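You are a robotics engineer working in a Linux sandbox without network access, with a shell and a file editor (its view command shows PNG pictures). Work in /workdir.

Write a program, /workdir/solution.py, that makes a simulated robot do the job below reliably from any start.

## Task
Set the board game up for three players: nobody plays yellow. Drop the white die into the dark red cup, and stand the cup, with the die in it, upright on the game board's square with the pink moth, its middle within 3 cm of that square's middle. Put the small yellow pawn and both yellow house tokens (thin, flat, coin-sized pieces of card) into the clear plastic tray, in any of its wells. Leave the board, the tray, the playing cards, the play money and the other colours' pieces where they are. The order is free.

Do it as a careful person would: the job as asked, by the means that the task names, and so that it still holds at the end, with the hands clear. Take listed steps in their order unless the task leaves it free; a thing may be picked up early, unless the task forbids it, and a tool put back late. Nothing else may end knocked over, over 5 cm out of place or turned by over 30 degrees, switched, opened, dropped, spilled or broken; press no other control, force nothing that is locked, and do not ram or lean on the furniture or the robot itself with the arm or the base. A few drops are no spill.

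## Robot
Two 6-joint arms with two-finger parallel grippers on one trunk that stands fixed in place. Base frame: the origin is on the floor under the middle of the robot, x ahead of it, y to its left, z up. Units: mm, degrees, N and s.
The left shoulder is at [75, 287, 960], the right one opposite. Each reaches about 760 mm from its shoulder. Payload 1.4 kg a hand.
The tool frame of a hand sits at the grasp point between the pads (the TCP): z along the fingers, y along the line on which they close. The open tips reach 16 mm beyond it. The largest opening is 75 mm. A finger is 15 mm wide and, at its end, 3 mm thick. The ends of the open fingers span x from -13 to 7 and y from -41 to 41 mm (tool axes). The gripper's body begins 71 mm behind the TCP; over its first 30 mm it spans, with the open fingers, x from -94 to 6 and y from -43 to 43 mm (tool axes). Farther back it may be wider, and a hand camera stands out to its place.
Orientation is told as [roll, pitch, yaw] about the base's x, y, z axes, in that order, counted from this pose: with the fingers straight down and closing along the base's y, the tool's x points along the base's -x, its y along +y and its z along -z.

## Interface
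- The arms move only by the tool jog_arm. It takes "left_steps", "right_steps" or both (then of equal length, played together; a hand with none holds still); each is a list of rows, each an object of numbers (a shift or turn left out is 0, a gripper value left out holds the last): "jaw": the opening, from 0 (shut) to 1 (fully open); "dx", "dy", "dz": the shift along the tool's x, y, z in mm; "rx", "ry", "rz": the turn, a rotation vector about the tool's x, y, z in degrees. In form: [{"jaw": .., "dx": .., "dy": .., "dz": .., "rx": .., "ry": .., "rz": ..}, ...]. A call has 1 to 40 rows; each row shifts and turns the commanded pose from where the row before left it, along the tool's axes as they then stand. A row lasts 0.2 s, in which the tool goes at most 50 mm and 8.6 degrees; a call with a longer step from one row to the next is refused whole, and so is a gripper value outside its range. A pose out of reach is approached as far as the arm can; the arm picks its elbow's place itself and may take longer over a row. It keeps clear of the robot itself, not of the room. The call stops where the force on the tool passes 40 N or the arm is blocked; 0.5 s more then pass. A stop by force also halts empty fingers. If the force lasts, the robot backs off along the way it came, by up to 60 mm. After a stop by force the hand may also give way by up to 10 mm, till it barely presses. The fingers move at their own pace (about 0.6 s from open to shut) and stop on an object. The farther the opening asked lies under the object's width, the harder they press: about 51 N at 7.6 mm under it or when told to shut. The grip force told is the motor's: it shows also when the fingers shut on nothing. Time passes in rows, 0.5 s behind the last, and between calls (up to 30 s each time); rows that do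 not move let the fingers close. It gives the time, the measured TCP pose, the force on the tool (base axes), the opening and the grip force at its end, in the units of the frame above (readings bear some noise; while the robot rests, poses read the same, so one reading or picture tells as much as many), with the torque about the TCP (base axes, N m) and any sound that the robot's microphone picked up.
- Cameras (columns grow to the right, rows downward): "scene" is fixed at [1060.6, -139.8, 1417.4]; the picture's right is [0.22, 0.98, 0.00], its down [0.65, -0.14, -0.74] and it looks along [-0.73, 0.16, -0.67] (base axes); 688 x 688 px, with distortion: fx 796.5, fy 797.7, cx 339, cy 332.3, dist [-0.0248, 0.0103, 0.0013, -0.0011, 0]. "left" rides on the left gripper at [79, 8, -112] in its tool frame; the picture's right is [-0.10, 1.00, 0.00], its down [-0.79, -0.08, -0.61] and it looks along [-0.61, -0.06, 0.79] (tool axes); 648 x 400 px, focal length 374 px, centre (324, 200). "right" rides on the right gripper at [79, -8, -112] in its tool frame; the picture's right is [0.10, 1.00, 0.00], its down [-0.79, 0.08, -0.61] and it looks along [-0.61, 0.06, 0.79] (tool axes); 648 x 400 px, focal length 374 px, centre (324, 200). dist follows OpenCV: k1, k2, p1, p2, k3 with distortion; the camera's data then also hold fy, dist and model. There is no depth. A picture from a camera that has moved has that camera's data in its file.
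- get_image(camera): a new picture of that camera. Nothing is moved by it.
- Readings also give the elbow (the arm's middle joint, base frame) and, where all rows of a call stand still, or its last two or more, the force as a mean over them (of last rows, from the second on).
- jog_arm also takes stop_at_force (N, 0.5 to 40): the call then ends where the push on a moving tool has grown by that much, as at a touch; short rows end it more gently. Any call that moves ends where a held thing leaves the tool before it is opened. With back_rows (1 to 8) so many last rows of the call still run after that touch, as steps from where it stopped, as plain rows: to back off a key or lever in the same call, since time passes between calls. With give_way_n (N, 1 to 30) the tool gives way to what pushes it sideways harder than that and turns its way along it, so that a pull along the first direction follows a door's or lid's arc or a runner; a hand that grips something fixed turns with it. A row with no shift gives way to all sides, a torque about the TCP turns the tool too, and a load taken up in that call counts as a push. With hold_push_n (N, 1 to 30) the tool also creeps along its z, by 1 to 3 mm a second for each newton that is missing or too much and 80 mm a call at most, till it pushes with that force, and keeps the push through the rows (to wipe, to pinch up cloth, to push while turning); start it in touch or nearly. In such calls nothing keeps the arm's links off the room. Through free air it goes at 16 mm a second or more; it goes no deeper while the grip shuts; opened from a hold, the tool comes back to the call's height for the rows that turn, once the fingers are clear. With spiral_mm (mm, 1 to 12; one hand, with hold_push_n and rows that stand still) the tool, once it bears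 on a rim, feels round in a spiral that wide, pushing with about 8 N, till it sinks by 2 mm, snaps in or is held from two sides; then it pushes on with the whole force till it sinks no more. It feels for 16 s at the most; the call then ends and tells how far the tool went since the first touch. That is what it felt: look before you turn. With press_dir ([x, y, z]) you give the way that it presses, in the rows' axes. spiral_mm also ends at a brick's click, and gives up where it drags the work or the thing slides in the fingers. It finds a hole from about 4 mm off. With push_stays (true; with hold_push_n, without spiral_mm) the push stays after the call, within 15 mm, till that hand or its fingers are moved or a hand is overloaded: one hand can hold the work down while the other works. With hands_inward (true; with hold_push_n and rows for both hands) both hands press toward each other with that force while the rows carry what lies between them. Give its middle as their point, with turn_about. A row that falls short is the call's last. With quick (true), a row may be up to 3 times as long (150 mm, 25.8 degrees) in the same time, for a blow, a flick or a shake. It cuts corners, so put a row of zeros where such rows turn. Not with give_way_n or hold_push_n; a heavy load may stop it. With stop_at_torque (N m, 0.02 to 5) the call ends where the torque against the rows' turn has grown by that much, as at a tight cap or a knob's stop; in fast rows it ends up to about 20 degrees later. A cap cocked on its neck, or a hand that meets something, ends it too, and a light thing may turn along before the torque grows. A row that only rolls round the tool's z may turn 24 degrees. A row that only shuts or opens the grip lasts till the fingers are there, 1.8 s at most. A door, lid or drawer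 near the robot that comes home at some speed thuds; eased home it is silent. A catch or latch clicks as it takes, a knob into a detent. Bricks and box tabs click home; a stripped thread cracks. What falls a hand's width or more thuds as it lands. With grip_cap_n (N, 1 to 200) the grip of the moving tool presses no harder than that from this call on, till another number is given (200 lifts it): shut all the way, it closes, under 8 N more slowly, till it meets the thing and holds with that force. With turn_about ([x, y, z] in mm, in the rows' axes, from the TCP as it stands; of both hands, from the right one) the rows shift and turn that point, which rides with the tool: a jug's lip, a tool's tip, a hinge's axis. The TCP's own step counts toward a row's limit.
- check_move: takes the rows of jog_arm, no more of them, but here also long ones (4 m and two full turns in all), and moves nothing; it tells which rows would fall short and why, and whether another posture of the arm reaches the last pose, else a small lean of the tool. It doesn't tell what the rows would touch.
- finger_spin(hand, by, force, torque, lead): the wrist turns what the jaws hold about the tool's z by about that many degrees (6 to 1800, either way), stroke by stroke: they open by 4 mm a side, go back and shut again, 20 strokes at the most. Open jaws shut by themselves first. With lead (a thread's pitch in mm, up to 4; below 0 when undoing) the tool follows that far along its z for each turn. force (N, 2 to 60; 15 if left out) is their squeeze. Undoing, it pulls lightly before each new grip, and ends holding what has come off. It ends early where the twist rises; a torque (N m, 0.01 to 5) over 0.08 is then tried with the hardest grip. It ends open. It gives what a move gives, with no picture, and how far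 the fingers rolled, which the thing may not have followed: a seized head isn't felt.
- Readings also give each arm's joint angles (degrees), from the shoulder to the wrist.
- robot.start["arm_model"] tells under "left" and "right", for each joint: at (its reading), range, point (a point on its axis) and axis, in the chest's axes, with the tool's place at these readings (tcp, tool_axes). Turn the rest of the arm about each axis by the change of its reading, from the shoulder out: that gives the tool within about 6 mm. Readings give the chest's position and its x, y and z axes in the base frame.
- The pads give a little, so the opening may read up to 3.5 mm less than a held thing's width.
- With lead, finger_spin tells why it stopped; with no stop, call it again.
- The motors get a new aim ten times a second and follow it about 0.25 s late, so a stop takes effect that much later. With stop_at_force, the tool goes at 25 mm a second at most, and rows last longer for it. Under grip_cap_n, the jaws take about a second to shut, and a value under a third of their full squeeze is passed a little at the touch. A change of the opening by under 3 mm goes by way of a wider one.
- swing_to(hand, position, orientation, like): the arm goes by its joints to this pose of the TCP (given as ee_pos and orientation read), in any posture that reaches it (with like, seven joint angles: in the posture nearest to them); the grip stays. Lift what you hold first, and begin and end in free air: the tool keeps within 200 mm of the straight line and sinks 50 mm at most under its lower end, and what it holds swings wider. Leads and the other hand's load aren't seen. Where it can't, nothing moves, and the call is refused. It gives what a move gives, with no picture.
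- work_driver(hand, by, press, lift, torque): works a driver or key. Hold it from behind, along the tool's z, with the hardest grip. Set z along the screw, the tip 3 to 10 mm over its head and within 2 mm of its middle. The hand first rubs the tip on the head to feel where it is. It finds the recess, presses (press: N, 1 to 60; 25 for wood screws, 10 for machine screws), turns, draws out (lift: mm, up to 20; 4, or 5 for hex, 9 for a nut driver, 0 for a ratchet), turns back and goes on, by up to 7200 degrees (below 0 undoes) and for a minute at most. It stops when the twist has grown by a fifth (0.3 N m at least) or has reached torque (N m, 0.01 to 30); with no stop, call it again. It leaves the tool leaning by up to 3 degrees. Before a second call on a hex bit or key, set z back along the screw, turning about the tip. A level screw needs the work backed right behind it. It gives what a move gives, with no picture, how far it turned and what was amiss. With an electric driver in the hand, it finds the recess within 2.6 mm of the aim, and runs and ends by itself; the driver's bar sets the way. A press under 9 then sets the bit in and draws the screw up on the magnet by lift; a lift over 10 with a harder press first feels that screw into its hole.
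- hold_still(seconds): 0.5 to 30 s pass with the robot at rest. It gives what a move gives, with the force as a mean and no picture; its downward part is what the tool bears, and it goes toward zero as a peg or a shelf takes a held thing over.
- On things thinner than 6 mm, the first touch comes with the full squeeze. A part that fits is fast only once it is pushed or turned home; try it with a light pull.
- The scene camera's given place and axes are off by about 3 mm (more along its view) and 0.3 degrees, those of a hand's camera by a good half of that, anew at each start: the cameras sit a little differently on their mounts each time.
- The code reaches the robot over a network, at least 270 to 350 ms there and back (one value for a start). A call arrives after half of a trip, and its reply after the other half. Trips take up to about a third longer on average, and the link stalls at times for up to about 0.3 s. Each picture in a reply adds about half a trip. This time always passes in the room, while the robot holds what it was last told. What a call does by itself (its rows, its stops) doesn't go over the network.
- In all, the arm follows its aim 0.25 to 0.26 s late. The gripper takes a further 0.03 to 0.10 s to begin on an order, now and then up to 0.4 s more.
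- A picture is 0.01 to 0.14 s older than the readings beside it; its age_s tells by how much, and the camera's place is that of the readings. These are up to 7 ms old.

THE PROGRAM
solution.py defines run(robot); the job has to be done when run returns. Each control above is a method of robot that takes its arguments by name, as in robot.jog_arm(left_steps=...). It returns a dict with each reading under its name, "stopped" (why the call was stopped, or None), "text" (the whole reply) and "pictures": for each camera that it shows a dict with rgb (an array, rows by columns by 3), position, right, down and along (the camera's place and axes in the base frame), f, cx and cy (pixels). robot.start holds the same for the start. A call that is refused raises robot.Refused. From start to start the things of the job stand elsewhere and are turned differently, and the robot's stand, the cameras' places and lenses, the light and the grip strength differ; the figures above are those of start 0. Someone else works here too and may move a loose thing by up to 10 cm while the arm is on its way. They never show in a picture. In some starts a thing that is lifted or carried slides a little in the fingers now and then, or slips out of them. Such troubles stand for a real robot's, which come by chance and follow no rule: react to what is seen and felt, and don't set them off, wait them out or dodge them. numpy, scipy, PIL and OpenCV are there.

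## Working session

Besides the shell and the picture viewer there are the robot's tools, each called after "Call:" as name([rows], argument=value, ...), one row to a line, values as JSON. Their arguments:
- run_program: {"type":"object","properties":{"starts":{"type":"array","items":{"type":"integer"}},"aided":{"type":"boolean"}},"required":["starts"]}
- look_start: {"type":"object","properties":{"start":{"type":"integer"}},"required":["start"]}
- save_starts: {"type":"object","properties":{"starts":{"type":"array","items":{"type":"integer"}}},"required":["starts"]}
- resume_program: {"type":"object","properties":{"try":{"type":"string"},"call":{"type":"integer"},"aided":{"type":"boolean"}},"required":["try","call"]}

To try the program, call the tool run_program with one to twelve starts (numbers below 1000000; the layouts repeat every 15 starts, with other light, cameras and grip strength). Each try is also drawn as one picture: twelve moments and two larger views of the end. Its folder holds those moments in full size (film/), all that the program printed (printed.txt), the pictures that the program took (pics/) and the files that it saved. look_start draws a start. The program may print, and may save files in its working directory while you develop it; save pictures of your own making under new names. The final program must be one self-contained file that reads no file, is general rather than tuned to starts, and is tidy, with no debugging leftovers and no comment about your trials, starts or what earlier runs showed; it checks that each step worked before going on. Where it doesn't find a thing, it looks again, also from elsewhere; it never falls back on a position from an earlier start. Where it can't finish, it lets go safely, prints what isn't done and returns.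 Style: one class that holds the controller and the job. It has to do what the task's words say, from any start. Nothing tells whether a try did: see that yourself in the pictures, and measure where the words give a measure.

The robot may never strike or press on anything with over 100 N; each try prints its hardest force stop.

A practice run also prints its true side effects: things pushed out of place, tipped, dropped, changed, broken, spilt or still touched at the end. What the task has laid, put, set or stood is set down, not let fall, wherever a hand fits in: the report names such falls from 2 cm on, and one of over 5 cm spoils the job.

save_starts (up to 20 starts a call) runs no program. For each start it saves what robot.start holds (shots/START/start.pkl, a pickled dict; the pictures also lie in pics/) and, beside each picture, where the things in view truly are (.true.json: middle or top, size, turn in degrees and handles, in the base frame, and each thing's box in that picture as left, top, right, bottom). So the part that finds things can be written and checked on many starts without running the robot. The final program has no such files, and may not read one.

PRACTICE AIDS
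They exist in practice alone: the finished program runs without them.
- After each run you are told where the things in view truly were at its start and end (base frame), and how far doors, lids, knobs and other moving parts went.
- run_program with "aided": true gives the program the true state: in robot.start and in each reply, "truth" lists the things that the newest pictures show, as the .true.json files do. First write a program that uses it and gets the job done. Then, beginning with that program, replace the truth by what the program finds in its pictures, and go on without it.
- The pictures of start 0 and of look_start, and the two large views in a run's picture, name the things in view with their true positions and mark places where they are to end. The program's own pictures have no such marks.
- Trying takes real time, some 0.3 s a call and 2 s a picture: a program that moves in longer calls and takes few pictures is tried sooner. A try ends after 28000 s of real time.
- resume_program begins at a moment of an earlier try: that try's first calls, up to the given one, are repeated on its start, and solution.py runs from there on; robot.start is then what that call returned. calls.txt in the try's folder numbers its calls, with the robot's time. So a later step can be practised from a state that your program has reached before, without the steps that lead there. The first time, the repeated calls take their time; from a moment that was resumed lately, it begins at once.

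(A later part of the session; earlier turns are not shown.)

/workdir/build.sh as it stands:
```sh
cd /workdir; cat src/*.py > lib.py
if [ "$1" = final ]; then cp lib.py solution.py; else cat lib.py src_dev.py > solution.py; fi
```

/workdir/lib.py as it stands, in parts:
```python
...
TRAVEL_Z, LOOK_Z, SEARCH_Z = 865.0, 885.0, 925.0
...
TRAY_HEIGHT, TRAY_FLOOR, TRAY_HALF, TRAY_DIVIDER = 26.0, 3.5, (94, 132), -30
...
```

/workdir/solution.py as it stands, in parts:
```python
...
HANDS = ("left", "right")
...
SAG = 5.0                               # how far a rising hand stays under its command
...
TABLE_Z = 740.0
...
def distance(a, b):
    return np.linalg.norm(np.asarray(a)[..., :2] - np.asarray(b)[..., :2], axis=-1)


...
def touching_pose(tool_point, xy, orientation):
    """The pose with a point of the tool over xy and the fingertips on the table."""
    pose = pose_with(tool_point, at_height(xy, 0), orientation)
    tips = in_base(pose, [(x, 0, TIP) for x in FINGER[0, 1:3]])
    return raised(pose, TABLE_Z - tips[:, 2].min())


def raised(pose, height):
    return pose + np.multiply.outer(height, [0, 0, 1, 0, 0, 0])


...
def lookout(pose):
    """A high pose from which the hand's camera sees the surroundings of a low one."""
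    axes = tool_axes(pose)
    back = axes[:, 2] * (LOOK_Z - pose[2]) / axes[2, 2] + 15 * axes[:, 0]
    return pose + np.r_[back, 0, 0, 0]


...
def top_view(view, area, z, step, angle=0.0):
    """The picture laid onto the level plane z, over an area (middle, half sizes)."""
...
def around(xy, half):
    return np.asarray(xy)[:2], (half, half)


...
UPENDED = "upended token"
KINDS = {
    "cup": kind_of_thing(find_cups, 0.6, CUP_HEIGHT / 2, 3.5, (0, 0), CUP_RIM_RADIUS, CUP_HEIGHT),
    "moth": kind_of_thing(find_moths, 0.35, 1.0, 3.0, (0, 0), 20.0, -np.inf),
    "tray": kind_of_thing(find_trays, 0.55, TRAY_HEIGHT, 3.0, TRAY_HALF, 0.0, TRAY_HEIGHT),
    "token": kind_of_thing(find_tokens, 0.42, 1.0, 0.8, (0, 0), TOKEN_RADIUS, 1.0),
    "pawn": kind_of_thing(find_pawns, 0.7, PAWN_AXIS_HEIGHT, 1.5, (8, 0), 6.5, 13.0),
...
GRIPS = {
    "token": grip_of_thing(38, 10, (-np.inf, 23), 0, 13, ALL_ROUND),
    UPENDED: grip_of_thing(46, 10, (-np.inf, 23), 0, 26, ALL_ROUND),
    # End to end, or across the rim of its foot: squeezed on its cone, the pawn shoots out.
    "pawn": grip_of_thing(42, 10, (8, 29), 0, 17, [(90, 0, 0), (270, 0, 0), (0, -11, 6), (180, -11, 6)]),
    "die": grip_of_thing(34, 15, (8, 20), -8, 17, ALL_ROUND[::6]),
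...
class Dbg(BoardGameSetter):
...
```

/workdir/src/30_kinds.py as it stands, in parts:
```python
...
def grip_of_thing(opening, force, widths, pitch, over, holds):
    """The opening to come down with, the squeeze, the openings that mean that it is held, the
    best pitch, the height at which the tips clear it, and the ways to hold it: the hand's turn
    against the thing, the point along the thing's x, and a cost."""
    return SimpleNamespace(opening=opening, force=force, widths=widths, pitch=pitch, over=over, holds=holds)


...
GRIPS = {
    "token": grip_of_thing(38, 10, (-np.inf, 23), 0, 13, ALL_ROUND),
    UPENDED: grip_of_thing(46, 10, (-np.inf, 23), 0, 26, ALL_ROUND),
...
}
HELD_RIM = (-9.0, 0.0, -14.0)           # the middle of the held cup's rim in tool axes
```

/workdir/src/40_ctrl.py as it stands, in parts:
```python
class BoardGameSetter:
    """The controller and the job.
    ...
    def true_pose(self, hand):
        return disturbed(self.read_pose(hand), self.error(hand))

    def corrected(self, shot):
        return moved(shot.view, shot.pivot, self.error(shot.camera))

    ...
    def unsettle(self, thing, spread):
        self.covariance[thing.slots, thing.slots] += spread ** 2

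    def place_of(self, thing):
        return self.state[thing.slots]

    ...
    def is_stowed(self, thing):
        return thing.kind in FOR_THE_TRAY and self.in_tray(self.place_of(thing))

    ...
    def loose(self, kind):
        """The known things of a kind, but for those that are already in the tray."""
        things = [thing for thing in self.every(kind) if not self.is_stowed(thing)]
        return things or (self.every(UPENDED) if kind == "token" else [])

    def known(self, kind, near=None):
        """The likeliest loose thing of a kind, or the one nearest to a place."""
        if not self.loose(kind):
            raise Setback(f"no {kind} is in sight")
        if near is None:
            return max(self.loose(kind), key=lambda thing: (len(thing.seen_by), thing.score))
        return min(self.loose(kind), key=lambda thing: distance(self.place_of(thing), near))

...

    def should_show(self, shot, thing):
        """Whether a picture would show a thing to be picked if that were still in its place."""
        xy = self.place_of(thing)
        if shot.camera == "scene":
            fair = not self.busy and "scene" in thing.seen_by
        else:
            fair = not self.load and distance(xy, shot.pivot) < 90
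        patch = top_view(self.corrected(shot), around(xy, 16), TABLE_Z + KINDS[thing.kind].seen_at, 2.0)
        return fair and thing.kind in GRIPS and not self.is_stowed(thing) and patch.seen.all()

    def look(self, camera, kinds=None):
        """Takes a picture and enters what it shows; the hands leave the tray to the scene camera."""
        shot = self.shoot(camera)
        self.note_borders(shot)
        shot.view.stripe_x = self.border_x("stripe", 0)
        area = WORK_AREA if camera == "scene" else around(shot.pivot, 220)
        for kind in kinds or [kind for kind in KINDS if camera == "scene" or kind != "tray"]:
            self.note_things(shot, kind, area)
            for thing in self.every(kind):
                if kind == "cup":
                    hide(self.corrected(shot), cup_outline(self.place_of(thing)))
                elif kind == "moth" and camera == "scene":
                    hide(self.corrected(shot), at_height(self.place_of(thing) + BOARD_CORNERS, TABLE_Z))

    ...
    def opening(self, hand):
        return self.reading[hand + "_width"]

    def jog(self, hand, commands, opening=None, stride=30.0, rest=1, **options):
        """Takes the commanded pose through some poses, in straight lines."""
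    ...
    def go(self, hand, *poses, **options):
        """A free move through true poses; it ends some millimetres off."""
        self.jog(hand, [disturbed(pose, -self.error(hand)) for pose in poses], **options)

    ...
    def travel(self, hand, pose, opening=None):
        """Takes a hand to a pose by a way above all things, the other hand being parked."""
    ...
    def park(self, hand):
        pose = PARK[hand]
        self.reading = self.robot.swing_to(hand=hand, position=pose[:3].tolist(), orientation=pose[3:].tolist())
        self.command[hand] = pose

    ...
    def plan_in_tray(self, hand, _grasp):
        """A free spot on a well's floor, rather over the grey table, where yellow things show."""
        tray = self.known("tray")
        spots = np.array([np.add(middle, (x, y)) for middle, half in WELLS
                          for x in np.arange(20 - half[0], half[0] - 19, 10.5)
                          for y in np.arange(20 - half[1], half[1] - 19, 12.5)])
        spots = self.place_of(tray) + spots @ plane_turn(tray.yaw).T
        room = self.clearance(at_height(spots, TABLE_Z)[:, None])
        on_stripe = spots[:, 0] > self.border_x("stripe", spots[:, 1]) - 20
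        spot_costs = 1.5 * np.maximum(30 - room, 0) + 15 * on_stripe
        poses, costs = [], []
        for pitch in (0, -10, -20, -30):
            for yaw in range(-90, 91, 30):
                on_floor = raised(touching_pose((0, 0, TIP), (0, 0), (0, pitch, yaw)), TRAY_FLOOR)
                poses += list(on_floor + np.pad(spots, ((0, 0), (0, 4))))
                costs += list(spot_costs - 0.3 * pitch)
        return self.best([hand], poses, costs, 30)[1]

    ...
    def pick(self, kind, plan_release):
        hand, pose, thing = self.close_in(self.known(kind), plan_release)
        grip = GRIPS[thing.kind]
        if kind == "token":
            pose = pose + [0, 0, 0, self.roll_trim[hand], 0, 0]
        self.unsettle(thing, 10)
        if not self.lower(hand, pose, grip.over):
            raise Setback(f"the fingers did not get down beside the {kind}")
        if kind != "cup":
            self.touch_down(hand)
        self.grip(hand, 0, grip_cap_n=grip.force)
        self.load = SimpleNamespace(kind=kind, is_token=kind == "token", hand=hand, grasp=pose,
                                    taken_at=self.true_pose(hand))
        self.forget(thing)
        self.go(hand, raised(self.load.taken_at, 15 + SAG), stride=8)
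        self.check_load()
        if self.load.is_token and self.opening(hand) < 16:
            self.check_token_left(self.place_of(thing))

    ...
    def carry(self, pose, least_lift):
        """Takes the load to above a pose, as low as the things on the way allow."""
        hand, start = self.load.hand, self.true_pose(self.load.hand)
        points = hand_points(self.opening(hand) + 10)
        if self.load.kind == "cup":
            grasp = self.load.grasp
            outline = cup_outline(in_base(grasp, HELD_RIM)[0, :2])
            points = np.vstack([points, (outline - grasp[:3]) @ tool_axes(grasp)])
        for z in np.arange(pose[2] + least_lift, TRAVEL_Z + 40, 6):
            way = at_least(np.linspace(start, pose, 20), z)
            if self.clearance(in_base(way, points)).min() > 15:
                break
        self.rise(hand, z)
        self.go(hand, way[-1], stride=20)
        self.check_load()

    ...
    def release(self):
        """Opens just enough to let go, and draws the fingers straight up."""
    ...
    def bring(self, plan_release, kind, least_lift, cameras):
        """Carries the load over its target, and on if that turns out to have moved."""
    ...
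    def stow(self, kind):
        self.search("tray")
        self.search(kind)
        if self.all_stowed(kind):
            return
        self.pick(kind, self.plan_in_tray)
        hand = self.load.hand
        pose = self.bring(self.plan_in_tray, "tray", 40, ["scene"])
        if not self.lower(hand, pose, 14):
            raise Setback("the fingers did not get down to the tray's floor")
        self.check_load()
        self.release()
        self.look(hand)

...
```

```bash
cd /workdir && head -5 runs/009_start0/calls.txt | cut -c1-250; grep -n "" runs/009_start0/calls.txt | sed -n 80,122p | cut -c1-200; ls runs/009_start0; grep -n "grip\|carried\|touch\|Setb" runs/009_start2/dev.txt runs/009_start3/dev.txt | cut -c1-150
```

```text
1 1.4 s swing_to
2 2.7 s swing_to
3 3.1 s get_image
4 11.9 s jog_arm
5 12.2 s get_image
80:80 180.3 s jog_arm
81:81 181.6 s jog_arm
82:82 184.8 s jog_arm
83:83 186.7 s jog_arm
84:84 188.6 s jog_arm
85:85 189.6 s jog_arm
86:86 191.8 s jog_arm
87:87 192.1 s get_image
88:88 196.0 s jog_arm
89:89 197.8 s jog_arm
90:90 199.5 s jog_arm
91:91 201.7 s jog_arm
92:92 203.9 s jog_arm
93:93 204.2 s get_image
94:94 208.3 s jog_arm
95:95 210.7 s jog_arm
96:96 211.8 s swing_to
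97:97 212.1 s get_image
98:98 221.6 s jog_arm
99:99 221.9 s get_image
100:100 225.6 s jog_arm
101:101 227.8 s jog_arm
102:102 228.1 s get_image
103:103 232.3 s jog_arm
104:104 234.0 s jog_arm
105:105 235.2 s jog_arm
106:106 236.4 s jog_arm
107:107 237.7 s jog_arm
108:108 241.2 s jog_arm
109:109 243.2 s jog_arm
110:110 244.9 s jog_arm
111:111 247.1 s jog_arm
112:112 248.3 s jog_arm
113:113 248.7 s get_image
114:114 252.8 s jog_arm
115:115 254.6 s jog_arm
116:116 256.2 s jog_arm
117:117 258.5 s jog_arm
118:118 260.9 s jog_arm
119:119 261.2 s get_image
120:120 265.0 s jog_arm
121:121 267.5 s jog_arm
122:122 268.6 s swing_to
calls.txt
dev.txt
film
film.png
log.pkl
pics
printed.txt
solution.py
runs/009_start2/dev.txt:8:Setback: no hand can take the die to its place.
runs/009_start2/dev.txt:16:Setback: no hand can take the die to its place.
runs/009_start2/dev.txt:26:Setback: no hand can take the die to its place.
runs/009_start2/dev.txt:35:  grip right 75.0 -> 60.5 15.4
runs/009_start2/dev.txt:36:  carried cup [ 483.3 -213.2  819.8   -1.1  -18.4   -0.2] w 60.5 60.5
runs/009_start2/dev.txt:40:  touch [ 1.8  0.6 -1.2 -0.1 -0.6  0.1] lag 13.3
runs/009_start2/dev.txt:41:  grip right 60.5 -> 74.5 0.0
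runs/009_start2/dev.txt:50:  touch [ 0.4 -0.1 -3.3 -0.1 -0.1  0. ] lag 10.2
runs/009_start2/dev.txt:51:  grip left 37.9 -> 19.3 13.4
runs/009_start2/dev.txt:52:  carried token [487.2 101.7 803.8  -0.2 -19.7 -29.4] w 19.3 19.3
runs/009_start2/dev.txt:56:  grip left 19.3 -> 29.4 0.0
runs/009_start2/dev.txt:67:  touch [ 1.4 -0.  -2.5 -0.  -0.3 -0. ] lag 10.5
runs/009_start2/dev.txt:68:  grip left 38.2 -> 19.6 12.9
runs/009_start2/dev.txt:69:  carried token [470.3  53.7 803.9  -1.  -20.3 -29.2] w 19.6 19.6
runs/009_start2/dev.txt:73:  grip left 19.6 -> 29.7 0.0
runs/009_start2/dev.txt:84:  touch [-0.1 -0.1 -0.5  0.   0.   0. ] lag 13.3
runs/009_start2/dev.txt:85:  grip left 41.2 -> 25.6 8.0
runs/009_start2/dev.txt:86:  carried pawn [521.8  79.2 801.9  -0.6 -29.9   0.3] w 25.6 25.6
runs/009_start2/dev.txt:90:  grip left 25.6 -> 35.6 0.1
runs/009_start2/dev.txt:101:  touch [ 4.1  4.1 -3.5  0.9 -1.  -0.2] lag 13.8
runs/009_start2/dev.txt:102:  grip right 34.1 -> 12.3 16.7
runs/009_start2/dev.txt:103:  carried die [ 484.2 -215.5  851.6   -1.1  -18.2   -0.2] w 12.3 12.3
runs/009_start2/dev.txt:107:  grip right 12.3 -> 22.6 0.0
runs/009_start3/dev.txt:9:  touch [ 0.1  0.4 -1.6  0.   0.   0. ] lag 10.5
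runs/009_start3/dev.txt:10:  grip right 34.1 -> 12.8 10.9
runs/009_start3/dev.txt:11:  carried die [ 351.7 -134.7  846.9    0.2  -17.1   14.6] w 12.8 12.8
runs/009_start3/dev.txt:15:  grip right 12.8 -> 22.5 0.1
runs/009_start3/dev.txt:26:  grip right 74.7 -> 60.2 16.2
runs/009_start3/dev.txt:27:  carried cup [ 485.7 -211.3  831.8    0.3  -17.5   -0.3] w 60.2 60.2
runs/009_start3/dev.txt:31:  touch [ 4.2  1.2 -1.9  0.3 -0.9 -0.1] lag 13.1
runs/009_start3/dev.txt:32:  grip right 60.2 -> 75.2 0.2
runs/009_start3/dev.txt:41:  touch [ 0.4 -0.1 -0.4  0.  -0.1 -0.1] lag 14.4
runs/009_start3/dev.txt:42:  grip left 38.2 -> 19.2 13.6
runs/009_start3/dev.txt:43:  carried token [515.4 165.2 802.3  -0.8 -19.8   0.3] w 19.2 19.2
runs/009_start3/dev.txt:47:  grip left 19.2 -> 29.5 0.0
runs/009_start3/dev.txt:58:  touch [-0.   0.1 -2.2  0.1  0.   0. ] lag 12.3
runs/009_start3/dev.txt:59:  grip left 38.8 -> 19.5 11.4
runs/009_start3/dev.txt:60:  carried token [515.7 117.4 801.9  -0.6 -20.4   0.2] w 19.5 19.5
runs/009_start3/dev.txt:64:  grip left 19.5 -> 29.5 0.1
runs/009_start3/dev.txt:75:  touch [ 0.4 -0.3 -1.7 -0.1 -0.1 -0. ] lag 13.1
runs/009_start3/dev.txt:76:  grip left 41.5 -> 25.9 6.8
runs/009_start3/dev.txt:77:  carried pawn [545.1 137.6 808.3  -0.7 -30.7   0.4] w 25.9 25.9
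runs/009_start3/dev.txt:81:  grip left 25.9 -> 36.0 0.0
```

```bash
cd /workdir && cat exp1.py | head -70; cut -c1-200 runs/008_start0/printed.txt | head -50; sed -n 1,12p runs/009_start2/dev.txt | cut -c1-330
```

```text
class X(Dbg):
    def look(s,camera,kinds=None): BoardGameSetter.look(s,camera,kinds)
    def shoot(s,camera):
        import io,contextlib
        with contextlib.redirect_stdout(io.StringIO()): return Dbg.shoot(s,camera)
    def lower(s,*a): return BoardGameSetter.lower(s,*a)
    def grip(s,*a,**k): return BoardGameSetter.grip(s,*a,**k)
    def trial(s,h,pose,over,press,force,hold_force,opening):
        s.lower(h,pose,over,press); z=s.true_pose(h)[2]
        W=[]
        try:
            s.grip(h,0,grip_cap_n=force); W.append((s.opening(h),s.reading[h+'_grasp_force']))
            at=s.true_pose(h)
            s.go(h,raised(at,12+SAG),stride=8,grip_cap_n=hold_force); W.append((s.opening(h),s.reading[h+'_grasp_force']))
            for k in range(2):
                s.reading=s.robot.hold_still(seconds=5); W.append(s.opening(h))
        except Setback as e: W.append(('STOP',str(e)[20:40],s.opening(h)))
        print(f'z{z:.1f}',W)
        flat=s.opening(h)<3
        s.lower(h,raised(pose+[0,0,0,20*flat,0,0],2*flat),8,0)
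        s.grip(h,opening); s.go(h,raised(pose,33),stride=8)
def run(robot):
    s=X(robot); h='left'
    for k in HANDS: s.park(k)
    s.look('scene')
    try:
        t=max(s.wanted('token'),key=lambda t:s.place_of(t)[1]); xy=s.place_of(t)
        pose=touching_pose((0,0,16),xy,(0,0,0)); s.travel(h,lookout(pose),38); s.look(h); s.travel(h,raised(pose,30),38)
        for force,hf,press in [(10,10,7),(5,5,7),(10,3,7),(5,5,3),(10,10,3),(20,20,7),(5,5,0),(10,10,12)]*2:
            s.look(h,['token']); xy=s.place_of(s.nearest('token',xy)); pose=touching_pose((0,0,16),xy,(0,0,0))
            print('token',force,hf,press,xy,end=' '); s.trial(h,pose,13,press,force,hf,38)
    except Setback as e: print(e)
    try:
        xy=s.place_of(s.find('pawn'))
        for mode,force in [('long',10),('base',10),('neck',10),('mid',5),('long',5),('base',5),('neck',5),('long',20),('base',20),('neck',20)]:
            for stage in range(2):
                p=s.nearest('pawn',xy); xy=s.place_of(p)
                yaw=wrapped(p.yaw+90,180) if mode=='long' else wrapped(p.yaw+45,180)-45
                pose=touching_pose((-1,0,10),xy+dict(long=0,base=-11,neck=5,mid=0)[mode]*heading(p.yaw),(0,0,yaw))
                if stage==0: s.travel(h,raised(pose,33),42); s.look(h,['pawn'])
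            print('pawn',mode,force,xy,round(p.yaw),end=' '); s.trial(h,pose,17,3,force,force,42); s.look(h,['pawn'])
    except Setback as e: print(e)
    pickle.dump(s.log,open('log.pkl','wb'))
token 10 10 7 [406.9 158.6] z752.3 [(19.5, 11.9), (19.5, 12.3), 19.5, 19.5]
token 5 5 7 [416. 156.] z754.2 [(19.6, 6.1), (19.6, 6.8), 19.6, 19.6]
token 10 3 7 [415.4 154.8] z753.2 [(19.5, 13.2), (19.8, 6.4), 19.8, 19.8]
token 5 5 3 [420.1 150.2] z754.4 [(0.0, 39.5), (0.0, 39.5), 0.0, 0.0]
token 10 10 3 [420.1 149.1] z752.8 [(19.6, 12.6), (19.6, 12.4), 19.6, 19.6]
token 20 20 7 [427.5 143.9] z754.4 [(19.3, 18.1), (19.3, 18.8), 19.3, 19.3]
token 5 5 0 [426.7 142.5] z754.8 [(0.1, 3.2), (0.1, 3.4), 0.1, 0.1]
token 10 10 12 [426.5 142.7] z753.0 [(19.4, 13.1), (19.4, 13.1), 19.4, 19.4]
token 10 10 7 [427. 142.] z752.6 [(19.6, 8.8), (19.6, 8.7), 19.6, 19.6]
token 5 5 7 [427.  141.1] z753.2 [(19.5, 7.1), (19.5, 6.1), 19.5, 19.5]
token 10 3 7 [429.1 136.4] z753.0 [(19.1, 12.4), (19.8, 5.9), 19.8, 19.8]
token 5 5 3 [428.2 134.7] z755.0 [(19.9, 5.5), (19.9, 5.2), 19.9, 19.9]
token 10 10 3 [432.  130.3] z753.8 [(0.1, 13.9), (0.1, 13.6), 0.1, 0.1]
token 20 20 7 [431.3 120. ] z754.9 [(0.0, 49.7), (0.0, 49.4), 0.0, 0.0]
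token 5 5 0 [430.4 114.5] z755.5 [(0.2, 8.8), (0.2, 9.1), 0.2, 0.2]
token 10 10 12 [429.1 122.1] z754.3 [(13.5, 7.9), (0.5, 4.7), 0.5, 0.5]
pawn long 10 [424.   45.2] 91 z755.3 [(26.0, 10.1), (26.0, 9.4), 26.0, 26.0]
pawn base 10 [423.   42.9] 90 z754.4 [(12.2, 10.8), (12.2, 10.9), 12.2, 12.2]
pawn neck 10 [424.2  44. ] 109 z755.6 [(10.1, 24.9), (10.2, 7.4), 10.2, 10.2]
pawn mid 5 [423.9  44.5] 106 z755.9 [(12.7, 6.2), (12.7, 6.3), 12.7, 12.7]
pawn long 5 [438.4  51.4] 125 z755.8 [(25.7, 6.4), (25.7, 6.1), 25.7, 25.7]
pawn base 5 [437.5  50. ] 125 z776.8 [(0.4, 0.8), (0.3, 0.0), 0.3, 0.3]
the pawn is not where it was seen
[1 scene t=2.8] 
     cup[357. -83.] s0.80 e[-6.1 -0. ] | moth[ 490. -218.] s0.52 e[-5.5  1.4] | tray[543. 103.]159 s0.79 e[-0.3 -2.9] | token[375. 273.] s0.57 e[-3.4 -2.2] | token[371. 175.] s0.54 e[-3.8 -1.6] | pawn[371.  52.]90 s0.78 e[-4.3 -0.9] | die[367.   3.]0 s0.79 e[-4.4 -0.9]   unseen: [] 5.1s
== pick die
[2 left t=11.9] [334.   6. 884.  -0.  -6.   0.]
     cup[362. -83.] s0.83 e[-0.7 -0.5] | moth[ 492. -213.] s0.48 e[-3.   5.9] | token[375. 177.] s1.16 e[ 0.2 -0.4] | pawn[375.  54.]90 s0.86 e[-0.2  0.5] | die[370.   4.]0 s0.91 e[-0.5 -0.1]   unseen: ['tray', 'token'] 1.9s
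[3 left t=17.9] [369.   1. 795.  -1.  -6.   0.]
     pawn[375.  54.]90 s0.85 e[0.  1.5] | die[371.   5.]0 s0.81 e[-0.3  1.1]   unseen: ['moth', 'tray', 'token', 'token'] 2.0s
Setback: no hand can take the die to its place.
[4 scene t=26.0] 
     moth[ 492. -212.] s0.48 e[-2.8  6.9] | tray[545. 105.]159 s0.79 e[ 2.4 -0.8] | token[378. 275.] s0.57 e[-0.  -0.2] | token[375. 178.] s1.16 e[-0.3  0.5] | pawn[375.  54.]90 s0.85 e[-0.2  1.4] | cup[361. -81.] s0.79 e[-2.2  1.7] | die[370.   6.]0 s0.78 e[-1.3  1.6]   unseen: [] 5.0s
== pick die
[5 left t=34.8] [338.   6. 887.  -1.  -6.  -0.]
```

```bash
cd /workdir && python - <<'E'
p='src/40_ctrl.py'; s=open(p).read()
old=s[s.index("    def should_show(self"):s.index("    def look(self")]
new='''    def should_show(self, shot, thing):
        """Whether a picture would show a thing to be picked if that were still in its place."""
        if thing.kind not in GRIPS or self.is_stowed(thing):
            return False
        xy, kind = self.place_of(thing), KINDS[thing.kind]
        if shot.camera == "scene":
            fair = not self.busy and "scene" in thing.seen_by
        else:
            fair = not self.load and distance(xy, shot.pivot) < (50 if thing.kind == "cup" else 90)
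        patch = top_view(self.corrected(shot), around(xy, max(kind.radius, 16)), TABLE_Z + kind.top, 2.0)
        return fair and patch.seen.all()

'''
s=s.replace(old,new)
open(p,'w').write(s)
E
cat > exp2.py <<'E'


import io,contextlib,itertools
class X(Dbg):
    def look(s,camera,kinds=None): BoardGameSetter.look(s,camera,kinds)
    def shoot(s,camera):
        with contextlib.redirect_stdout(io.StringIO()): return Dbg.shoot(s,camera)
    def lower(s,*a): return BoardGameSetter.lower(s,*a)
    def grip(s,*a,**k): return BoardGameSetter.grip(s,*a,**k)
    def touch_down(s,*a): return BoardGameSetter.touch_down(s,*a)
    def trial(s,h,pose,press,force,home):
        s.lower(h,pose,13); s.touch_down(h); z=s.true_pose(h)
        if press: s.jog(h,[raised(s.command[h],-press)],stride=8)
        z2=s.true_pose(h)
        W=[]
        s.grip(h,0,grip_cap_n=force); W.append(s.opening(h)); W.append(s.reading[h+'_grasp_force'])
        at=s.true_pose(h)
        s.load=SimpleNamespace(kind='token',is_token=True,hand=h,grasp=pose,taken_at=at)
        s.go(h,raised(at,15+SAG),stride=8); W.append(s.opening(h))
        if s.opening(h)>16:
            a=raised(at,18)
            s.go(h,a+[30,0,0,0,-20,0],a+[30,-50,0,0,-20,-20],a+[0,0,0,0,0,0],stride=20); W.append(s.opening(h))
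        print(f'z{z[2]:.1f} d{z2-z}',W)
        p=pose.copy(); p[:2]=home if s.opening(h)>16 else p[:2]
        s.lower(h,raised(p,1),8)
        s.release()
def run(robot):
    s=X(robot); h='left'
    for k in HANDS: s.park(k)
    s.look('scene')
    try:
        t=max(s.loose('token'),key=lambda t:s.place_of(t)[1]); xy=s.place_of(t); home=xy+[0,15]
        pose=touching_pose((0,0,16),xy,(0,0,0)); s.travel(h,lookout(pose),38); s.look(h); s.travel(h,raised(pose,30),38)
        for roll,(press,force) in itertools.product([0,1.5,-1.5,3,-3],[(0,10),(20,10),(20,25),(40,25)]):
            s.look(h,['token',UPENDED]); t=s.known('token',xy)
            if t.last_look!=s.looks or t.kind!='token': print('lost'); break
            xy=s.place_of(t); s.unsettle(t,30); pose=touching_pose((0,0,16),xy,(roll,0,0))
            s.travel(h,raised(pose,30),38) if 0 else s.go(h,raised(pose,25),opening=38)
            print('roll',roll,'press',press,'force',force,xy,end=' '); s.trial(h,pose,press,force,home)
    except Setback as e: print(e)
    pickle.dump(s.log,open('log.pkl','wb'))
E
sh build.sh; cat exp2.py >> solution.py
```

```text
(no output)
```

Call:
run_program(starts=[2,0], aided=true)

```text
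start 2: the program ran to its end; ended at 573 s after 291 calls; force stops 0; side effects: none; picture: runs/010_start2/film.png
truly, at the start (base frame, mm): die middle [371.0, 4.0, 746.0], turned -86.0 degrees; dice cup middle [363.0, -83.0, 778.0], turned 0.0 degrees; pink moth square top [495.0, -219.0, 741.0], turned -90.0 degrees; yellow pawn middle [375.0, 53.0, 745.0], turned -90.0 degrees; clear game tray middle [543.0, 106.0, 753.0], turned 159.0 degrees; yellow house token middle [375.0, 177.0, 740.0], turned -112.0 degrees; yellow house token middle [378.0, 275.0, 740.0], turned -34.0 degrees; yellow-backed silver whale card middle [403.0, -247.0, 746.0]; yellow-backed golden moth card middle [400.0, -247.0, 744.0]; yellow-backed night moth card middle [399.0, -247.0, 743.0]; yellow-backed red crane card middle [402.0, -248.0, 745.0]; yellow-backed sand crab card middle [397.0, -249.0, 742.0]; yellow-backed purple crab card middle [393.0, -249.0, 740.0]; yellow-backed turtle card middle [395.0, -251.0, 741.0]; yellow-backed speckled hen card middle [401.0, -250.0, 744.0]; yellow-backed starfish card middle [406.0, -253.0, 742.0]
truly, at the end (base frame, mm): die middle [371.0, 4.0, 746.0], turned -86.0 degrees; dice cup middle [363.0, -83.0, 778.0], turned 0.0 degrees; pink moth square top [495.0, -219.0, 741.0], turned -90.0 degrees; yellow pawn middle [375.0, 53.0, 745.0], turned -90.0 degrees; clear game tray middle [543.0, 106.0, 753.0], turned 159.0 degrees; yellow house token middle [375.0, 177.0, 740.0], turned -112.0 degrees; yellow house token middle [375.0, 288.0, 740.0], turned -45.0 degrees; yellow-backed turtle card middle [395.0, -251.0, 741.0]; yellow-backed purple crab card middle [393.0, -249.0, 740.0]; yellow-backed sand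 crab card middle [397.0, -249.0, 742.0]; yellow-backed golden moth card middle [400.0, -247.0, 744.0]; yellow-backed silver whale card middle [403.0, -247.0, 746.0]; yellow-backed night moth card middle [399.0, -247.0, 743.0]; yellow-backed red crane card middle [402.0, -248.0, 745.0]; yellow-backed speckled hen card middle [401.0, -250.0, 744.0]; blue-backed golden carp card middle [404.0, -352.0, 746.0]
roll 0 press 0 force 10 [376.7 274.5] z753.8 d[0. 0. 0. 0. 0. 0.] [19.5, 11.6, 19.5, 19.5]
roll 0 press 20 force 10 [381.8 287.7] z754.0 d[-0.3  0.7 -0.7  0.   0.2 -0. ] [36.0, 6.7, 13.9]
roll 0 press 20 force 25 [381.8 288.3] z753.6 d[ 0.2  0.2 -0.6  0.   0.4  0. ] [19.2, 21.0, 19.2, 19.2]
roll 0 press 40 force 25 [375.5 287.3] z753.7 d[-0.2 -0.2 -2.3  0.1  1.4 -0.1] [18.8, 26.3, 18.8, 18.8]
roll 1.5 press 0 force 10 [372.4 287.4] z754.1 d[0. 0. 0. 0. 0. 0.] [19.5, 12.5, 19.5, 19.5]
roll 1.5 press 20 force 10 [380.2 288.3] z754.5 d[ 0.2  0.4 -0.8  0.   0.2  0.1] [26.3, 7.1, 19.4, 19.4]
roll 1.5 press 20 force 25 [372.5 288.1] z754.3 d[-0.2 -0.3 -0.9  0.   0.4  0. ] [19.3, 25.8, 19.3, 19.3]
roll 1.5 press 40 force 25 [373.8 288.6] z754.2 d[-0.1 -0.1 -2.1 -0.6  1.6 -0.1] [19.4, 20.7, 19.4, 19.4]
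roll -1.5 press 0 force 10 [376.8 288.2] z754.4 d[0. 0. 0. 0. 0. 0.] [19.5, 10.9, 19.5, 19.5]
roll -1.5 press 20 force 10 [374.  288.4] z754.5 d[ 0.2  0.1 -0.9  0.2  0.7  0. ] [19.4, 12.2, 19.4, 19.4]
roll -1.5 press 20 force 25 [371.5 288.1] z754.2 d[ 0.2  0.4 -0.6  0.   0.6  0.1] [19.3, 21.4, 19.3, 19.3]
roll -1.5 press 40 force 25 [376.5 289.1] z754.4 d[-0.3  0.5 -2.5  0.2  1.4  0. ] [19.2, 25.9, 19.2, 19.2]
roll 3 press 0 force 10 [374.8 288.9] z754.9 d[0. 0. 0. 0. 0. 0.] [0.0, 4.7, 0.0]
roll 3 press 20 force 10 [374.7 292.2] z754.9 d[ 0.3 -0.5 -0.9 -0.6  0.6 -0.2] [19.4, 13.3, 19.4, 19.4]
roll 3 press 20 force 25 [374.8 289.7] z755.1 d[ 0.2 -0.1 -0.9  0.   0.6 -0. ] [19.4, 25.6, 19.4, 19.4]
roll 3 press 40 force 25 [373.3 289. ] z755.3 d[-0.7 -0.5 -3.5 -0.3  1.7 -0.3] [19.6, 25.7, 19.6, 19.6]
roll -3 press 0 force 10 [376.1 289.5] z754.7 d[0. 0. 0. 0. 0. 0.] [0.2, 1.6, 0.2]
roll -3 press 20 force 10 [375.4 288.4] z754.9 d[ 0.1  0.5 -0.9  0.1  0.7  0. ] [17.1, 7.5, 0.0]
roll -3 press 20 force 25 [375.  293.7] z755.0 d[ 0.1 -0.  -1.   0.   0.6  0. ] [0.0, 40.8, 0.0]
roll -3 press 40 force 25 [375.2 295.7] z755.0 d[ 0.1  0.1 -2.   0.5  1.7  0.2] [19.3, 21.1, 19.3, 19.3]

start 0: the program ran to its end; ended at 302 s after 157 calls; force stops 0; side effects: none; picture: runs/010_start0/film.png
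truly, at the start (base frame, mm): die middle [458.0, -23.0, 746.0], turned -150.0 degrees; dice cup middle [424.0, -136.0, 778.0], turned 129.0 degrees; pink moth square top [545.0, -219.0, 741.0], turned -90.0 degrees; yellow pawn middle [425.0, 53.0, 745.0], turned -90.0 degrees; clear game tray middle [594.0, 152.0, 753.0], turned 90.0 degrees; yellow house token middle [427.0, 121.0, 740.0], turned -105.0 degrees; yellow house token middle [408.0, 164.0, 740.0], turned 20.0 degrees; yellow-backed golden moth card middle [450.0, -247.0, 744.0]; yellow-backed silver whale card middle [453.0, -247.0, 746.0]; yellow-backed night moth card middle [449.0, -247.0, 743.0]; yellow-backed white egret card middle [453.0, -247.0, 745.0]; yellow-backed sand crab card middle [447.0, -249.0, 742.0]; yellow-backed purple crab card middle [443.0, -249.0, 740.0]; yellow-backed red crane card middle [452.0, -248.0, 745.0]; yellow-backed turtle card middle [445.0, -251.0, 741.0]; yellow-backed speckled hen card middle [451.0, -250.0, 744.0]
truly, at the end (base frame, mm): die middle [458.0, -23.0, 746.0], turned -150.0 degrees; dice cup middle [424.0, -136.0, 778.0], turned 129.0 degrees; pink moth square top [545.0, -219.0, 741.0], turned -90.0 degrees; yellow pawn middle [425.0, 53.0, 745.0], turned -90.0 degrees; clear game tray middle [607.0, 144.0, 753.0], turned 93.0 degrees; yellow house token middle [427.0, 121.0, 740.0], turned -105.0 degrees; yellow house token middle [449.0, 169.0, 740.0], turned 9.0 degrees; yellow-backed purple crab card middle [443.0, -249.0, 740.0]; yellow-backed turtle card middle [445.0, -251.0, 741.0]; yellow-backed sand crab card middle [447.0, -249.0, 742.0]; yellow-backed golden moth card middle [450.0, -247.0, 744.0]; yellow-backed night moth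 card middle [449.0, -247.0, 743.0]; yellow-backed speckled hen card middle [451.0, -250.0, 744.0]; yellow-backed silver whale card middle [453.0, -247.0, 746.0]; yellow-backed red crane card middle [452.0, -248.0, 745.0]; yellow-backed white egret card middle [453.0, -247.0, 745.0]
roll 0 press 0 force 10 [407.  158.9] z751.9 d[0. 0. 0. 0. 0. 0.] [19.3, 13.1, 19.3, 19.3]
roll 0 press 20 force 10 [416.7 172.5] z751.3 d[ 0.  -0.3 -1.4  0.1  0.3  0. ] [34.1, 6.4, 10.3]
roll 0 press 20 force 25 [416.3 171.8] z752.7 d[ 0.   0.  -1.6 -0.   0.3  0. ] [19.1, 24.1, 19.1, 19.1]
roll 0 press 40 force 25 [416.2 171.6] z752.2 d[-0.1 -0.7 -3.1  0.1  0.7  0. ] [19.4, 24.2, 19.4, 19.4]
roll 1.5 press 0 force 10 [414.2 172.9] z752.3 d[0. 0. 0. 0. 0. 0.] [19.5, 10.9, 19.5, 19.5]
roll 1.5 press 20 force 10 [417.2 171.8] z752.6 d[ 0.1 -0.2 -1.8 -0.   0.1  0. ] [19.8, 12.1, 19.8, 19.8]
roll 1.5 press 20 force 25 [413.  173.9] z752.2 d[-0.4 -0.3 -1.8 -0.3  0.1  0. ] [19.5, 24.6, 19.5, 19.5]
roll 1.5 press 40 force 25 [415.9 173.1] z752.4 d[ 0.4 -0.3 -3.5 -0.5  1.2  0. ] [19.1, 21.8, 19.1, 19.1]
roll -1.5 press 0 force 10 [414.3 173.4] z752.4 d[0. 0. 0. 0. 0. 0.] [19.6, 8.7, 19.6, 19.6]
roll -1.5 press 20 force 10 [415.9 171.6] z752.1 d[ 0.1 -0.4 -1.4  0.1  0.  -0. ] [24.5, 7.1, 19.5, 0.1]
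lost
```

```bash
cd /workdir && python - <<'E'
p='src/40_ctrl.py'; s=open(p).read()
s=s.replace('''            self.touch_down(hand)
        self.grip(hand, 0, grip_cap_n=grip.force)''','''            self.touch_down(hand)
        if thing.kind == "token":
            self.jog(hand, [raised(self.command[hand], -TOKEN_PRESS)], stride=8)
        self.grip(hand, 0, grip_cap_n=grip.force)''')
s=s.replace('''np.arange(pose[2] + least_lift, TRAVEL_Z + 40, 6):''','''np.arange(pose[2] + least_lift, TRAVEL_Z + 40, 3):''')
s=s.replace('''.min() > 15:
                break''','''.min() > 12:
                break''')
s=s.replace('''self.bring(self.plan_in_tray, "tray", 40, ["scene"])''','''self.bring(self.plan_in_tray, "tray", 24, ["scene"])''')
s=s.replace('''(0, pitch, yaw)), TRAY_FLOOR)''','''(0, pitch, yaw)), TRAY_FLOOR + 2)''')
open(p,'w').write(s)
p='src/30_kinds.py'; s=open(p).read()
s=s.replace('"token": grip_of_thing(38, 10,','"token": grip_of_thing(38, 25,')
s=s.replace('''HELD_RIM =''','''TOKEN_PRESS = 32.0                      # commanded below the table: about 12 N, to seat both tips
HELD_RIM =''')
open(p,'w').write(s)
E
sh build.sh
```

```text
(no output)
```

Call:
run_program(starts=[16,19,20,21,22,23], aided=true)

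```text
start 16: the program ran to its end; ended at 328 s after 144 calls; force stops 0; side effects: none; picture: runs/011_start16/film.png
truly, at the start (base frame, mm): die middle [457.0, 16.0, 746.0], turned 163.0 degrees; dice cup middle [468.0, -107.0, 778.0], turned 98.0 degrees; pink moth square top [545.0, -219.0, 741.0], turned -90.0 degrees; yellow pawn middle [425.0, 53.0, 745.0], turned -90.0 degrees; clear game tray middle [612.0, 191.0, 753.0], turned 126.0 degrees; yellow house token middle [407.0, 153.0, 740.0], turned 81.0 degrees; yellow house token middle [412.0, 309.0, 740.0], turned 82.0 degrees; yellow-backed golden moth card middle [450.0, -247.0, 744.0]; yellow-backed purple crab card middle [443.0, -249.0, 740.0]; yellow-backed silver whale card middle [453.0, -247.0, 746.0]; yellow-backed night moth card middle [449.0, -247.0, 743.0]; yellow-backed sand crab card middle [447.0, -249.0, 742.0]; yellow-backed white egret card middle [453.0, -247.0, 745.0]; yellow-backed red crane card middle [452.0, -248.0, 745.0]; yellow-backed turtle card middle [445.0, -251.0, 741.0]; yellow-backed speckled hen card middle [451.0, -250.0, 744.0]
truly, at the end (base frame, mm): dice cup middle [541.0, -217.0, 778.0], turned 94.0 degrees; pink moth square top [545.0, -219.0, 741.0], turned -90.0 degrees; yellow pawn middle [575.0, 203.0, 749.0], turned -18.0 degrees; clear game tray middle [613.0, 195.0, 753.0], turned 125.0 degrees; yellow house token middle [565.0, 155.0, 744.0], turned 74.0 degrees; yellow house token middle [529.0, 176.0, 744.0], turned 43.0 degrees; yellow-backed purple crab card middle [443.0, -249.0, 740.0]; yellow-backed turtle card middle [445.0, -251.0, 741.0]; yellow-backed sand crab card middle [447.0, -249.0, 742.0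]; yellow-backed golden moth card middle [450.0, -247.0, 744.0]; yellow-backed night moth card middle [449.0, -247.0, 743.0]; yellow-backed speckled hen card middle [451.0, -250.0, 744.0]; yellow-backed silver whale card middle [453.0, -247.0, 746.0]; blue-backed golden carp card middle [454.0, -352.0, 746.0]; yellow-backed red crane card middle [452.0, -248.0, 745.0]; blue-backed pink moth card middle [449.0, -347.0, 740.0]
Setback: no clear pose is in reach.
The game is set up for three players.

start 19: the program ran to its end; ended at 318 s after 138 calls; force stops 0; side effects: none; picture: runs/011_start19/film.png
truly, at the start (base frame, mm): die middle [449.0, 37.0, 746.0], turned -177.0 degrees; dice cup middle [476.0, -171.0, 778.0], turned -174.0 degrees; pink moth square top [595.0, -219.0, 741.0], turned -90.0 degrees; yellow pawn middle [475.0, 53.0, 745.0], turned -90.0 degrees; clear game tray middle [672.0, 171.0, 753.0], turned 134.0 degrees; yellow house token middle [488.0, 227.0, 740.0], turned 43.0 degrees; yellow house token middle [453.0, 185.0, 740.0], turned -43.0 degrees; yellow-backed purple crab card middle [493.0, -249.0, 740.0]; yellow-backed golden moth card middle [500.0, -247.0, 744.0]; yellow-backed sand crab card middle [497.0, -249.0, 742.0]; yellow-backed night moth card middle [499.0, -247.0, 743.0]; yellow-backed turtle card middle [495.0, -251.0, 741.0]; yellow-backed silver whale card middle [503.0, -247.0, 746.0]; yellow-backed white egret card middle [503.0, -247.0, 745.0]; yellow-backed red crane card middle [502.0, -248.0, 745.0]; yellow-backed speckled hen card middle [501.0, -250.0, 744.0]
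truly, at the end (base frame, mm): dice cup middle [595.0, -218.0, 778.0], turned -174.0 degrees; pink moth square top [595.0, -219.0, 741.0], turned -90.0 degrees; yellow pawn middle [634.0, 188.0, 749.0], turned -13.0 degrees; clear game tray middle [672.0, 171.0, 753.0], turned 134.0 degrees; yellow house token middle [608.0, 158.0, 744.0], turned -46.0 degrees; yellow house token middle [629.0, 114.0, 744.0], turned -105.0 degrees; yellow-backed purple crab card middle [493.0, -249.0, 740.0]; yellow-backed turtle card middle [495.0, -251.0, 741.0]; yellow-backed sand crab card middle [497.0, -249.0, 742.0]; yellow-backed golden moth card middle [500.0, -247.0, 744.0]; yellow-backed night moth card middle [499.0, -247.0, 743.0]; yellow-backed speckled hen card middle [501.0, -250.0, 744.0]; yellow-backed red crane card middle [502.0, -248.0, 745.0]; yellow-backed silver whale card middle [503.0, -247.0, 746.0]; blue-backed pink moth card middle [499.0, -347.0, 740.0]; yellow-backed white egret card middle [503.0, -247.0, 745.0]
Setback: a move ended early: stopped in row 1 (left hand): the held thing left the tool; the commanded pose is now the measured one.
The game is set up for three players.

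start 20: the program ran to its end; ended at 284 s after 127 calls; force stops 0; side effects: none; picture: runs/011_start20/film.png
truly, at the start (base frame, mm): die middle [338.0, -24.0, 746.0], turned -115.0 degrees; dice cup middle [400.0, -83.0, 778.0], turned 178.0 degrees; pink moth square top [495.0, -218.0, 741.0], turned -90.0 degrees; yellow pawn middle [375.0, 53.0, 745.0], turned -90.0 degrees; clear game tray middle [564.0, 93.0, 753.0], turned -12.0 degrees; yellow house token middle [375.0, 190.0, 740.0], turned -105.0 degrees; yellow house token middle [411.0, 344.0, 740.0], turned -18.0 degrees; yellow-backed silver whale card middle [403.0, -246.0, 746.0]; yellow-backed golden moth card middle [401.0, -247.0, 744.0]; yellow-backed night moth card middle [400.0, -247.0, 743.0]; yellow-backed red crane card middle [403.0, -248.0, 745.0]; yellow-backed sand crab card middle [398.0, -249.0, 742.0]; yellow-backed purple crab card middle [394.0, -249.0, 740.0]; yellow-backed turtle card middle [396.0, -251.0, 741.0]; yellow-backed speckled hen card middle [402.0, -250.0, 744.0]; yellow-backed starfish card middle [407.0, -253.0, 742.0]
truly, at the end (base frame, mm): dice cup middle [495.0, -219.0, 778.0], turned -179.0 degrees; pink moth square top [496.0, -218.0, 741.0], turned -90.0 degrees; yellow pawn middle [511.0, 28.0, 749.0], turned -15.0 degrees; clear game tray middle [560.0, 94.0, 753.0], turned -11.0 degrees; yellow house token middle [541.0, 174.0, 744.0], turned -105.0 degrees; yellow house token middle [531.0, 127.0, 744.0], turned -15.0 degrees; yellow-backed turtle card middle [396.0, -251.0, 741.0]; yellow-backed purple crab card middle [394.0, -249.0, 740.0]; yellow-backed sand crab card middle [398.0, -249.0, 742.0]; blue-backed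 golden carp card middle [405.0, -352.0, 746.0]; yellow-backed golden moth card middle [401.0, -247.0, 744.0]; yellow-backed silver whale card middle [403.0, -246.0, 746.0]; yellow-backed night moth card middle [400.0, -247.0, 743.0]; yellow-backed red crane card middle [403.0, -248.0, 745.0]; yellow-backed speckled hen card middle [402.0, -250.0, 744.0]; blue-backed pink moth card middle [400.0, -347.0, 740.0]
The game is set up for three players.

start 21: the program ran to its end; ended at 295 s after 125 calls; force stops 0; side effects: none; picture: runs/011_start21/film.png
truly, at the start (base frame, mm): die middle [408.0, 30.0, 746.0], turned 131.0 degrees; dice cup middle [416.0, -109.0, 778.0], turned 149.0 degrees; pink moth square top [545.0, -169.0, 741.0], turned -90.0 degrees; yellow pawn middle [425.0, 103.0, 745.0], turned -90.0 degrees; clear game tray middle [576.0, 232.0, 753.0], turned -1.0 degrees; yellow house token middle [393.0, 76.0, 740.0], turned 171.0 degrees; yellow house token middle [447.0, 354.0, 740.0], turned 124.0 degrees; yellow-backed purple crab card middle [443.0, -199.0, 740.0]; yellow-backed golden moth card middle [450.0, -197.0, 744.0]; yellow-backed night moth card middle [449.0, -197.0, 743.0]; yellow-backed sand crab card middle [447.0, -199.0, 742.0]; yellow-backed silver whale card middle [453.0, -197.0, 746.0]; yellow-backed white egret card middle [453.0, -197.0, 745.0]; yellow-backed turtle card middle [445.0, -201.0, 741.0]; yellow-backed starfish card middle [456.0, -203.0, 742.0]; blue-backed blue whale card middle [452.0, -293.0, 741.0]
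truly, at the end (base frame, mm): dice cup middle [543.0, -163.0, 778.0], turned 152.0 degrees; pink moth square top [545.0, -169.0, 741.0], turned -90.0 degrees; yellow pawn middle [565.0, 257.0, 749.0], turned -15.0 degrees; clear game tray middle [578.0, 231.0, 753.0], turned -1.0 degrees; yellow house token middle [527.0, 255.0, 744.0], turned 165.0 degrees; yellow house token middle [541.0, 296.0, 744.0], turned 136.0 degrees; blue-backed golden carp card middle [454.0, -302.0, 746.0]; blue-backed pink moth card middle [449.0, -297.0, 740.0]; blue-backed squid card middle [450.0, -307.0, 741.0]; blue-backed golden pheasant card middle [457.0, -303.0, 745.0]; blue-backed blue whale card middle [452.0, -293.0, 741.0]; blue-backed yellow fish card middle [453.0, -309.0, 742.0]; blue-backed green carp card middle [457.0, -298.0, 745.0]; blue-backed red beetle card middle [455.0, -307.0, 743.0]; blue-backed brown snail card middle [457.0, -306.0, 744.0]; blue-backed green snail card middle [455.0, -292.0, 742.0]
The game is set up for three players.

start 22: the program ran to its end; ended at 348 s after 148 calls; force stops 0; side effects: none; picture: runs/011_start22/film.png
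truly, at the start (base frame, mm): die middle [453.0, 99.0, 746.0], turned -94.0 degrees; dice cup middle [415.0, -90.0, 778.0], turned -43.0 degrees; pink moth square top [545.0, -169.0, 741.0], turned -90.0 degrees; yellow pawn middle [425.0, 103.0, 745.0], turned -90.0 degrees; clear game tray middle [618.0, 191.0, 753.0], turned -176.0 degrees; yellow house token middle [466.0, 62.0, 740.0], turned -41.0 degrees; yellow house token middle [389.0, 428.0, 740.0], turned -169.0 degrees; yellow-backed purple crab card middle [443.0, -199.0, 740.0]; yellow-backed golden moth card middle [450.0, -197.0, 744.0]; yellow-backed sand crab card middle [447.0, -199.0, 742.0]; yellow-backed night moth card middle [449.0, -197.0, 743.0]; yellow-backed silver whale card middle [453.0, -197.0, 746.0]; yellow-backed turtle card middle [445.0, -201.0, 741.0]; yellow-backed white egret card middle [453.0, -197.0, 745.0]; yellow-backed red crane card middle [452.0, -198.0, 745.0]; yellow-backed speckled hen card middle [451.0, -200.0, 744.0]
truly, at the end (base frame, mm): dice cup middle [537.0, -173.0, 778.0], turned -45.0 degrees; pink moth square top [545.0, -169.0, 741.0], turned -90.0 degrees; yellow pawn middle [583.0, 99.0, 749.0], turned -15.0 degrees; clear game tray middle [617.0, 192.0, 753.0], turned -176.0 degrees; yellow house token middle [591.0, 146.0, 744.0], turned 75.0 degrees; yellow house token middle [565.0, 259.0, 744.0], turned -165.0 degrees; blue-backed golden carp card middle [454.0, -302.0, 746.0]; blue-backed pink moth card middle [449.0, -297.0, 740.0]; blue-backed squid card middle [450.0, -307.0, 741.0]; blue-backed golden pheasant card middle [457.0, -303.0, 745.0]; blue-backed blue whale card middle [452.0, -293.0, 741.0]; blue-backed yellow fish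 card middle [453.0, -309.0, 742.0]; blue-backed green carp card middle [457.0, -298.0, 745.0]; blue-backed red beetle card middle [455.0, -307.0, 743.0]; blue-backed green snail card middle [455.0, -292.0, 742.0]; blue-backed brown snail card middle [457.0, -306.0, 744.0]
The game is set up for three players.

start 23: the program ran to its end; ended at 357 s after 154 calls; force stops 0; side effects: none; picture: runs/011_start23/film.png
truly, at the start (base frame, mm): die middle [398.0, 15.0, 746.0], turned 83.0 degrees; dice cup middle [417.0, -80.0, 778.0], turned 65.0 degrees; pink moth square top [545.0, -169.0, 741.0], turned -90.0 degrees; yellow pawn middle [425.0, 103.0, 745.0], turned -90.0 degrees; clear game tray middle [619.0, 164.0, 753.0], turned -19.0 degrees; yellow house token middle [426.0, 334.0, 740.0], turned -93.0 degrees; yellow house token middle [503.0, 399.0, 740.0], turned 13.0 degrees; yellow-backed golden moth card middle [450.0, -197.0, 744.0]; yellow-backed purple crab card middle [443.0, -199.0, 740.0]; yellow-backed silver whale card middle [453.0, -197.0, 746.0]; yellow-backed night moth card middle [449.0, -197.0, 743.0]; yellow-backed sand crab card middle [447.0, -199.0, 742.0]; yellow-backed red crane card middle [452.0, -198.0, 745.0]; yellow-backed turtle card middle [445.0, -201.0, 741.0]; yellow-backed speckled hen card middle [451.0, -200.0, 744.0]; yellow-backed starfish card middle [456.0, -203.0, 742.0]
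truly, at the end (base frame, mm): dice cup middle [531.0, -170.0, 778.0], turned 63.0 degrees; pink moth square top [545.0, -169.0, 741.0], turned -90.0 degrees; yellow pawn middle [644.0, 217.0, 749.0], turned -12.0 degrees; clear game tray middle [675.0, 141.0, 753.0], turned -20.0 degrees; yellow house token middle [602.0, 78.0, 744.0], turned -135.0 degrees; yellow house token middle [633.0, 171.0, 744.0], turned 44.0 degrees; blue-backed golden carp card middle [454.0, -302.0, 746.0]; blue-backed pink moth card middle [449.0, -297.0, 740.0]; blue-backed squid card middle [450.0, -307.0, 741.0]; blue-backed golden pheasant card middle [457.0, -303.0, 745.0]; blue-backed blue whale card middle [452.0, -293.0, 741.0]; blue-backed yellow fish card middle [453.0, -309.0, 742.0]; blue-backed green carp card middle [457.0, -298.0, 745.0]; blue-backed red beetle card middle [455.0, -307.0, 743.0]; blue-backed green snail card middle [455.0, -292.0, 742.0]; blue-backed brown snail card middle [457.0, -306.0, 744.0]
The game is set up for three players.
```

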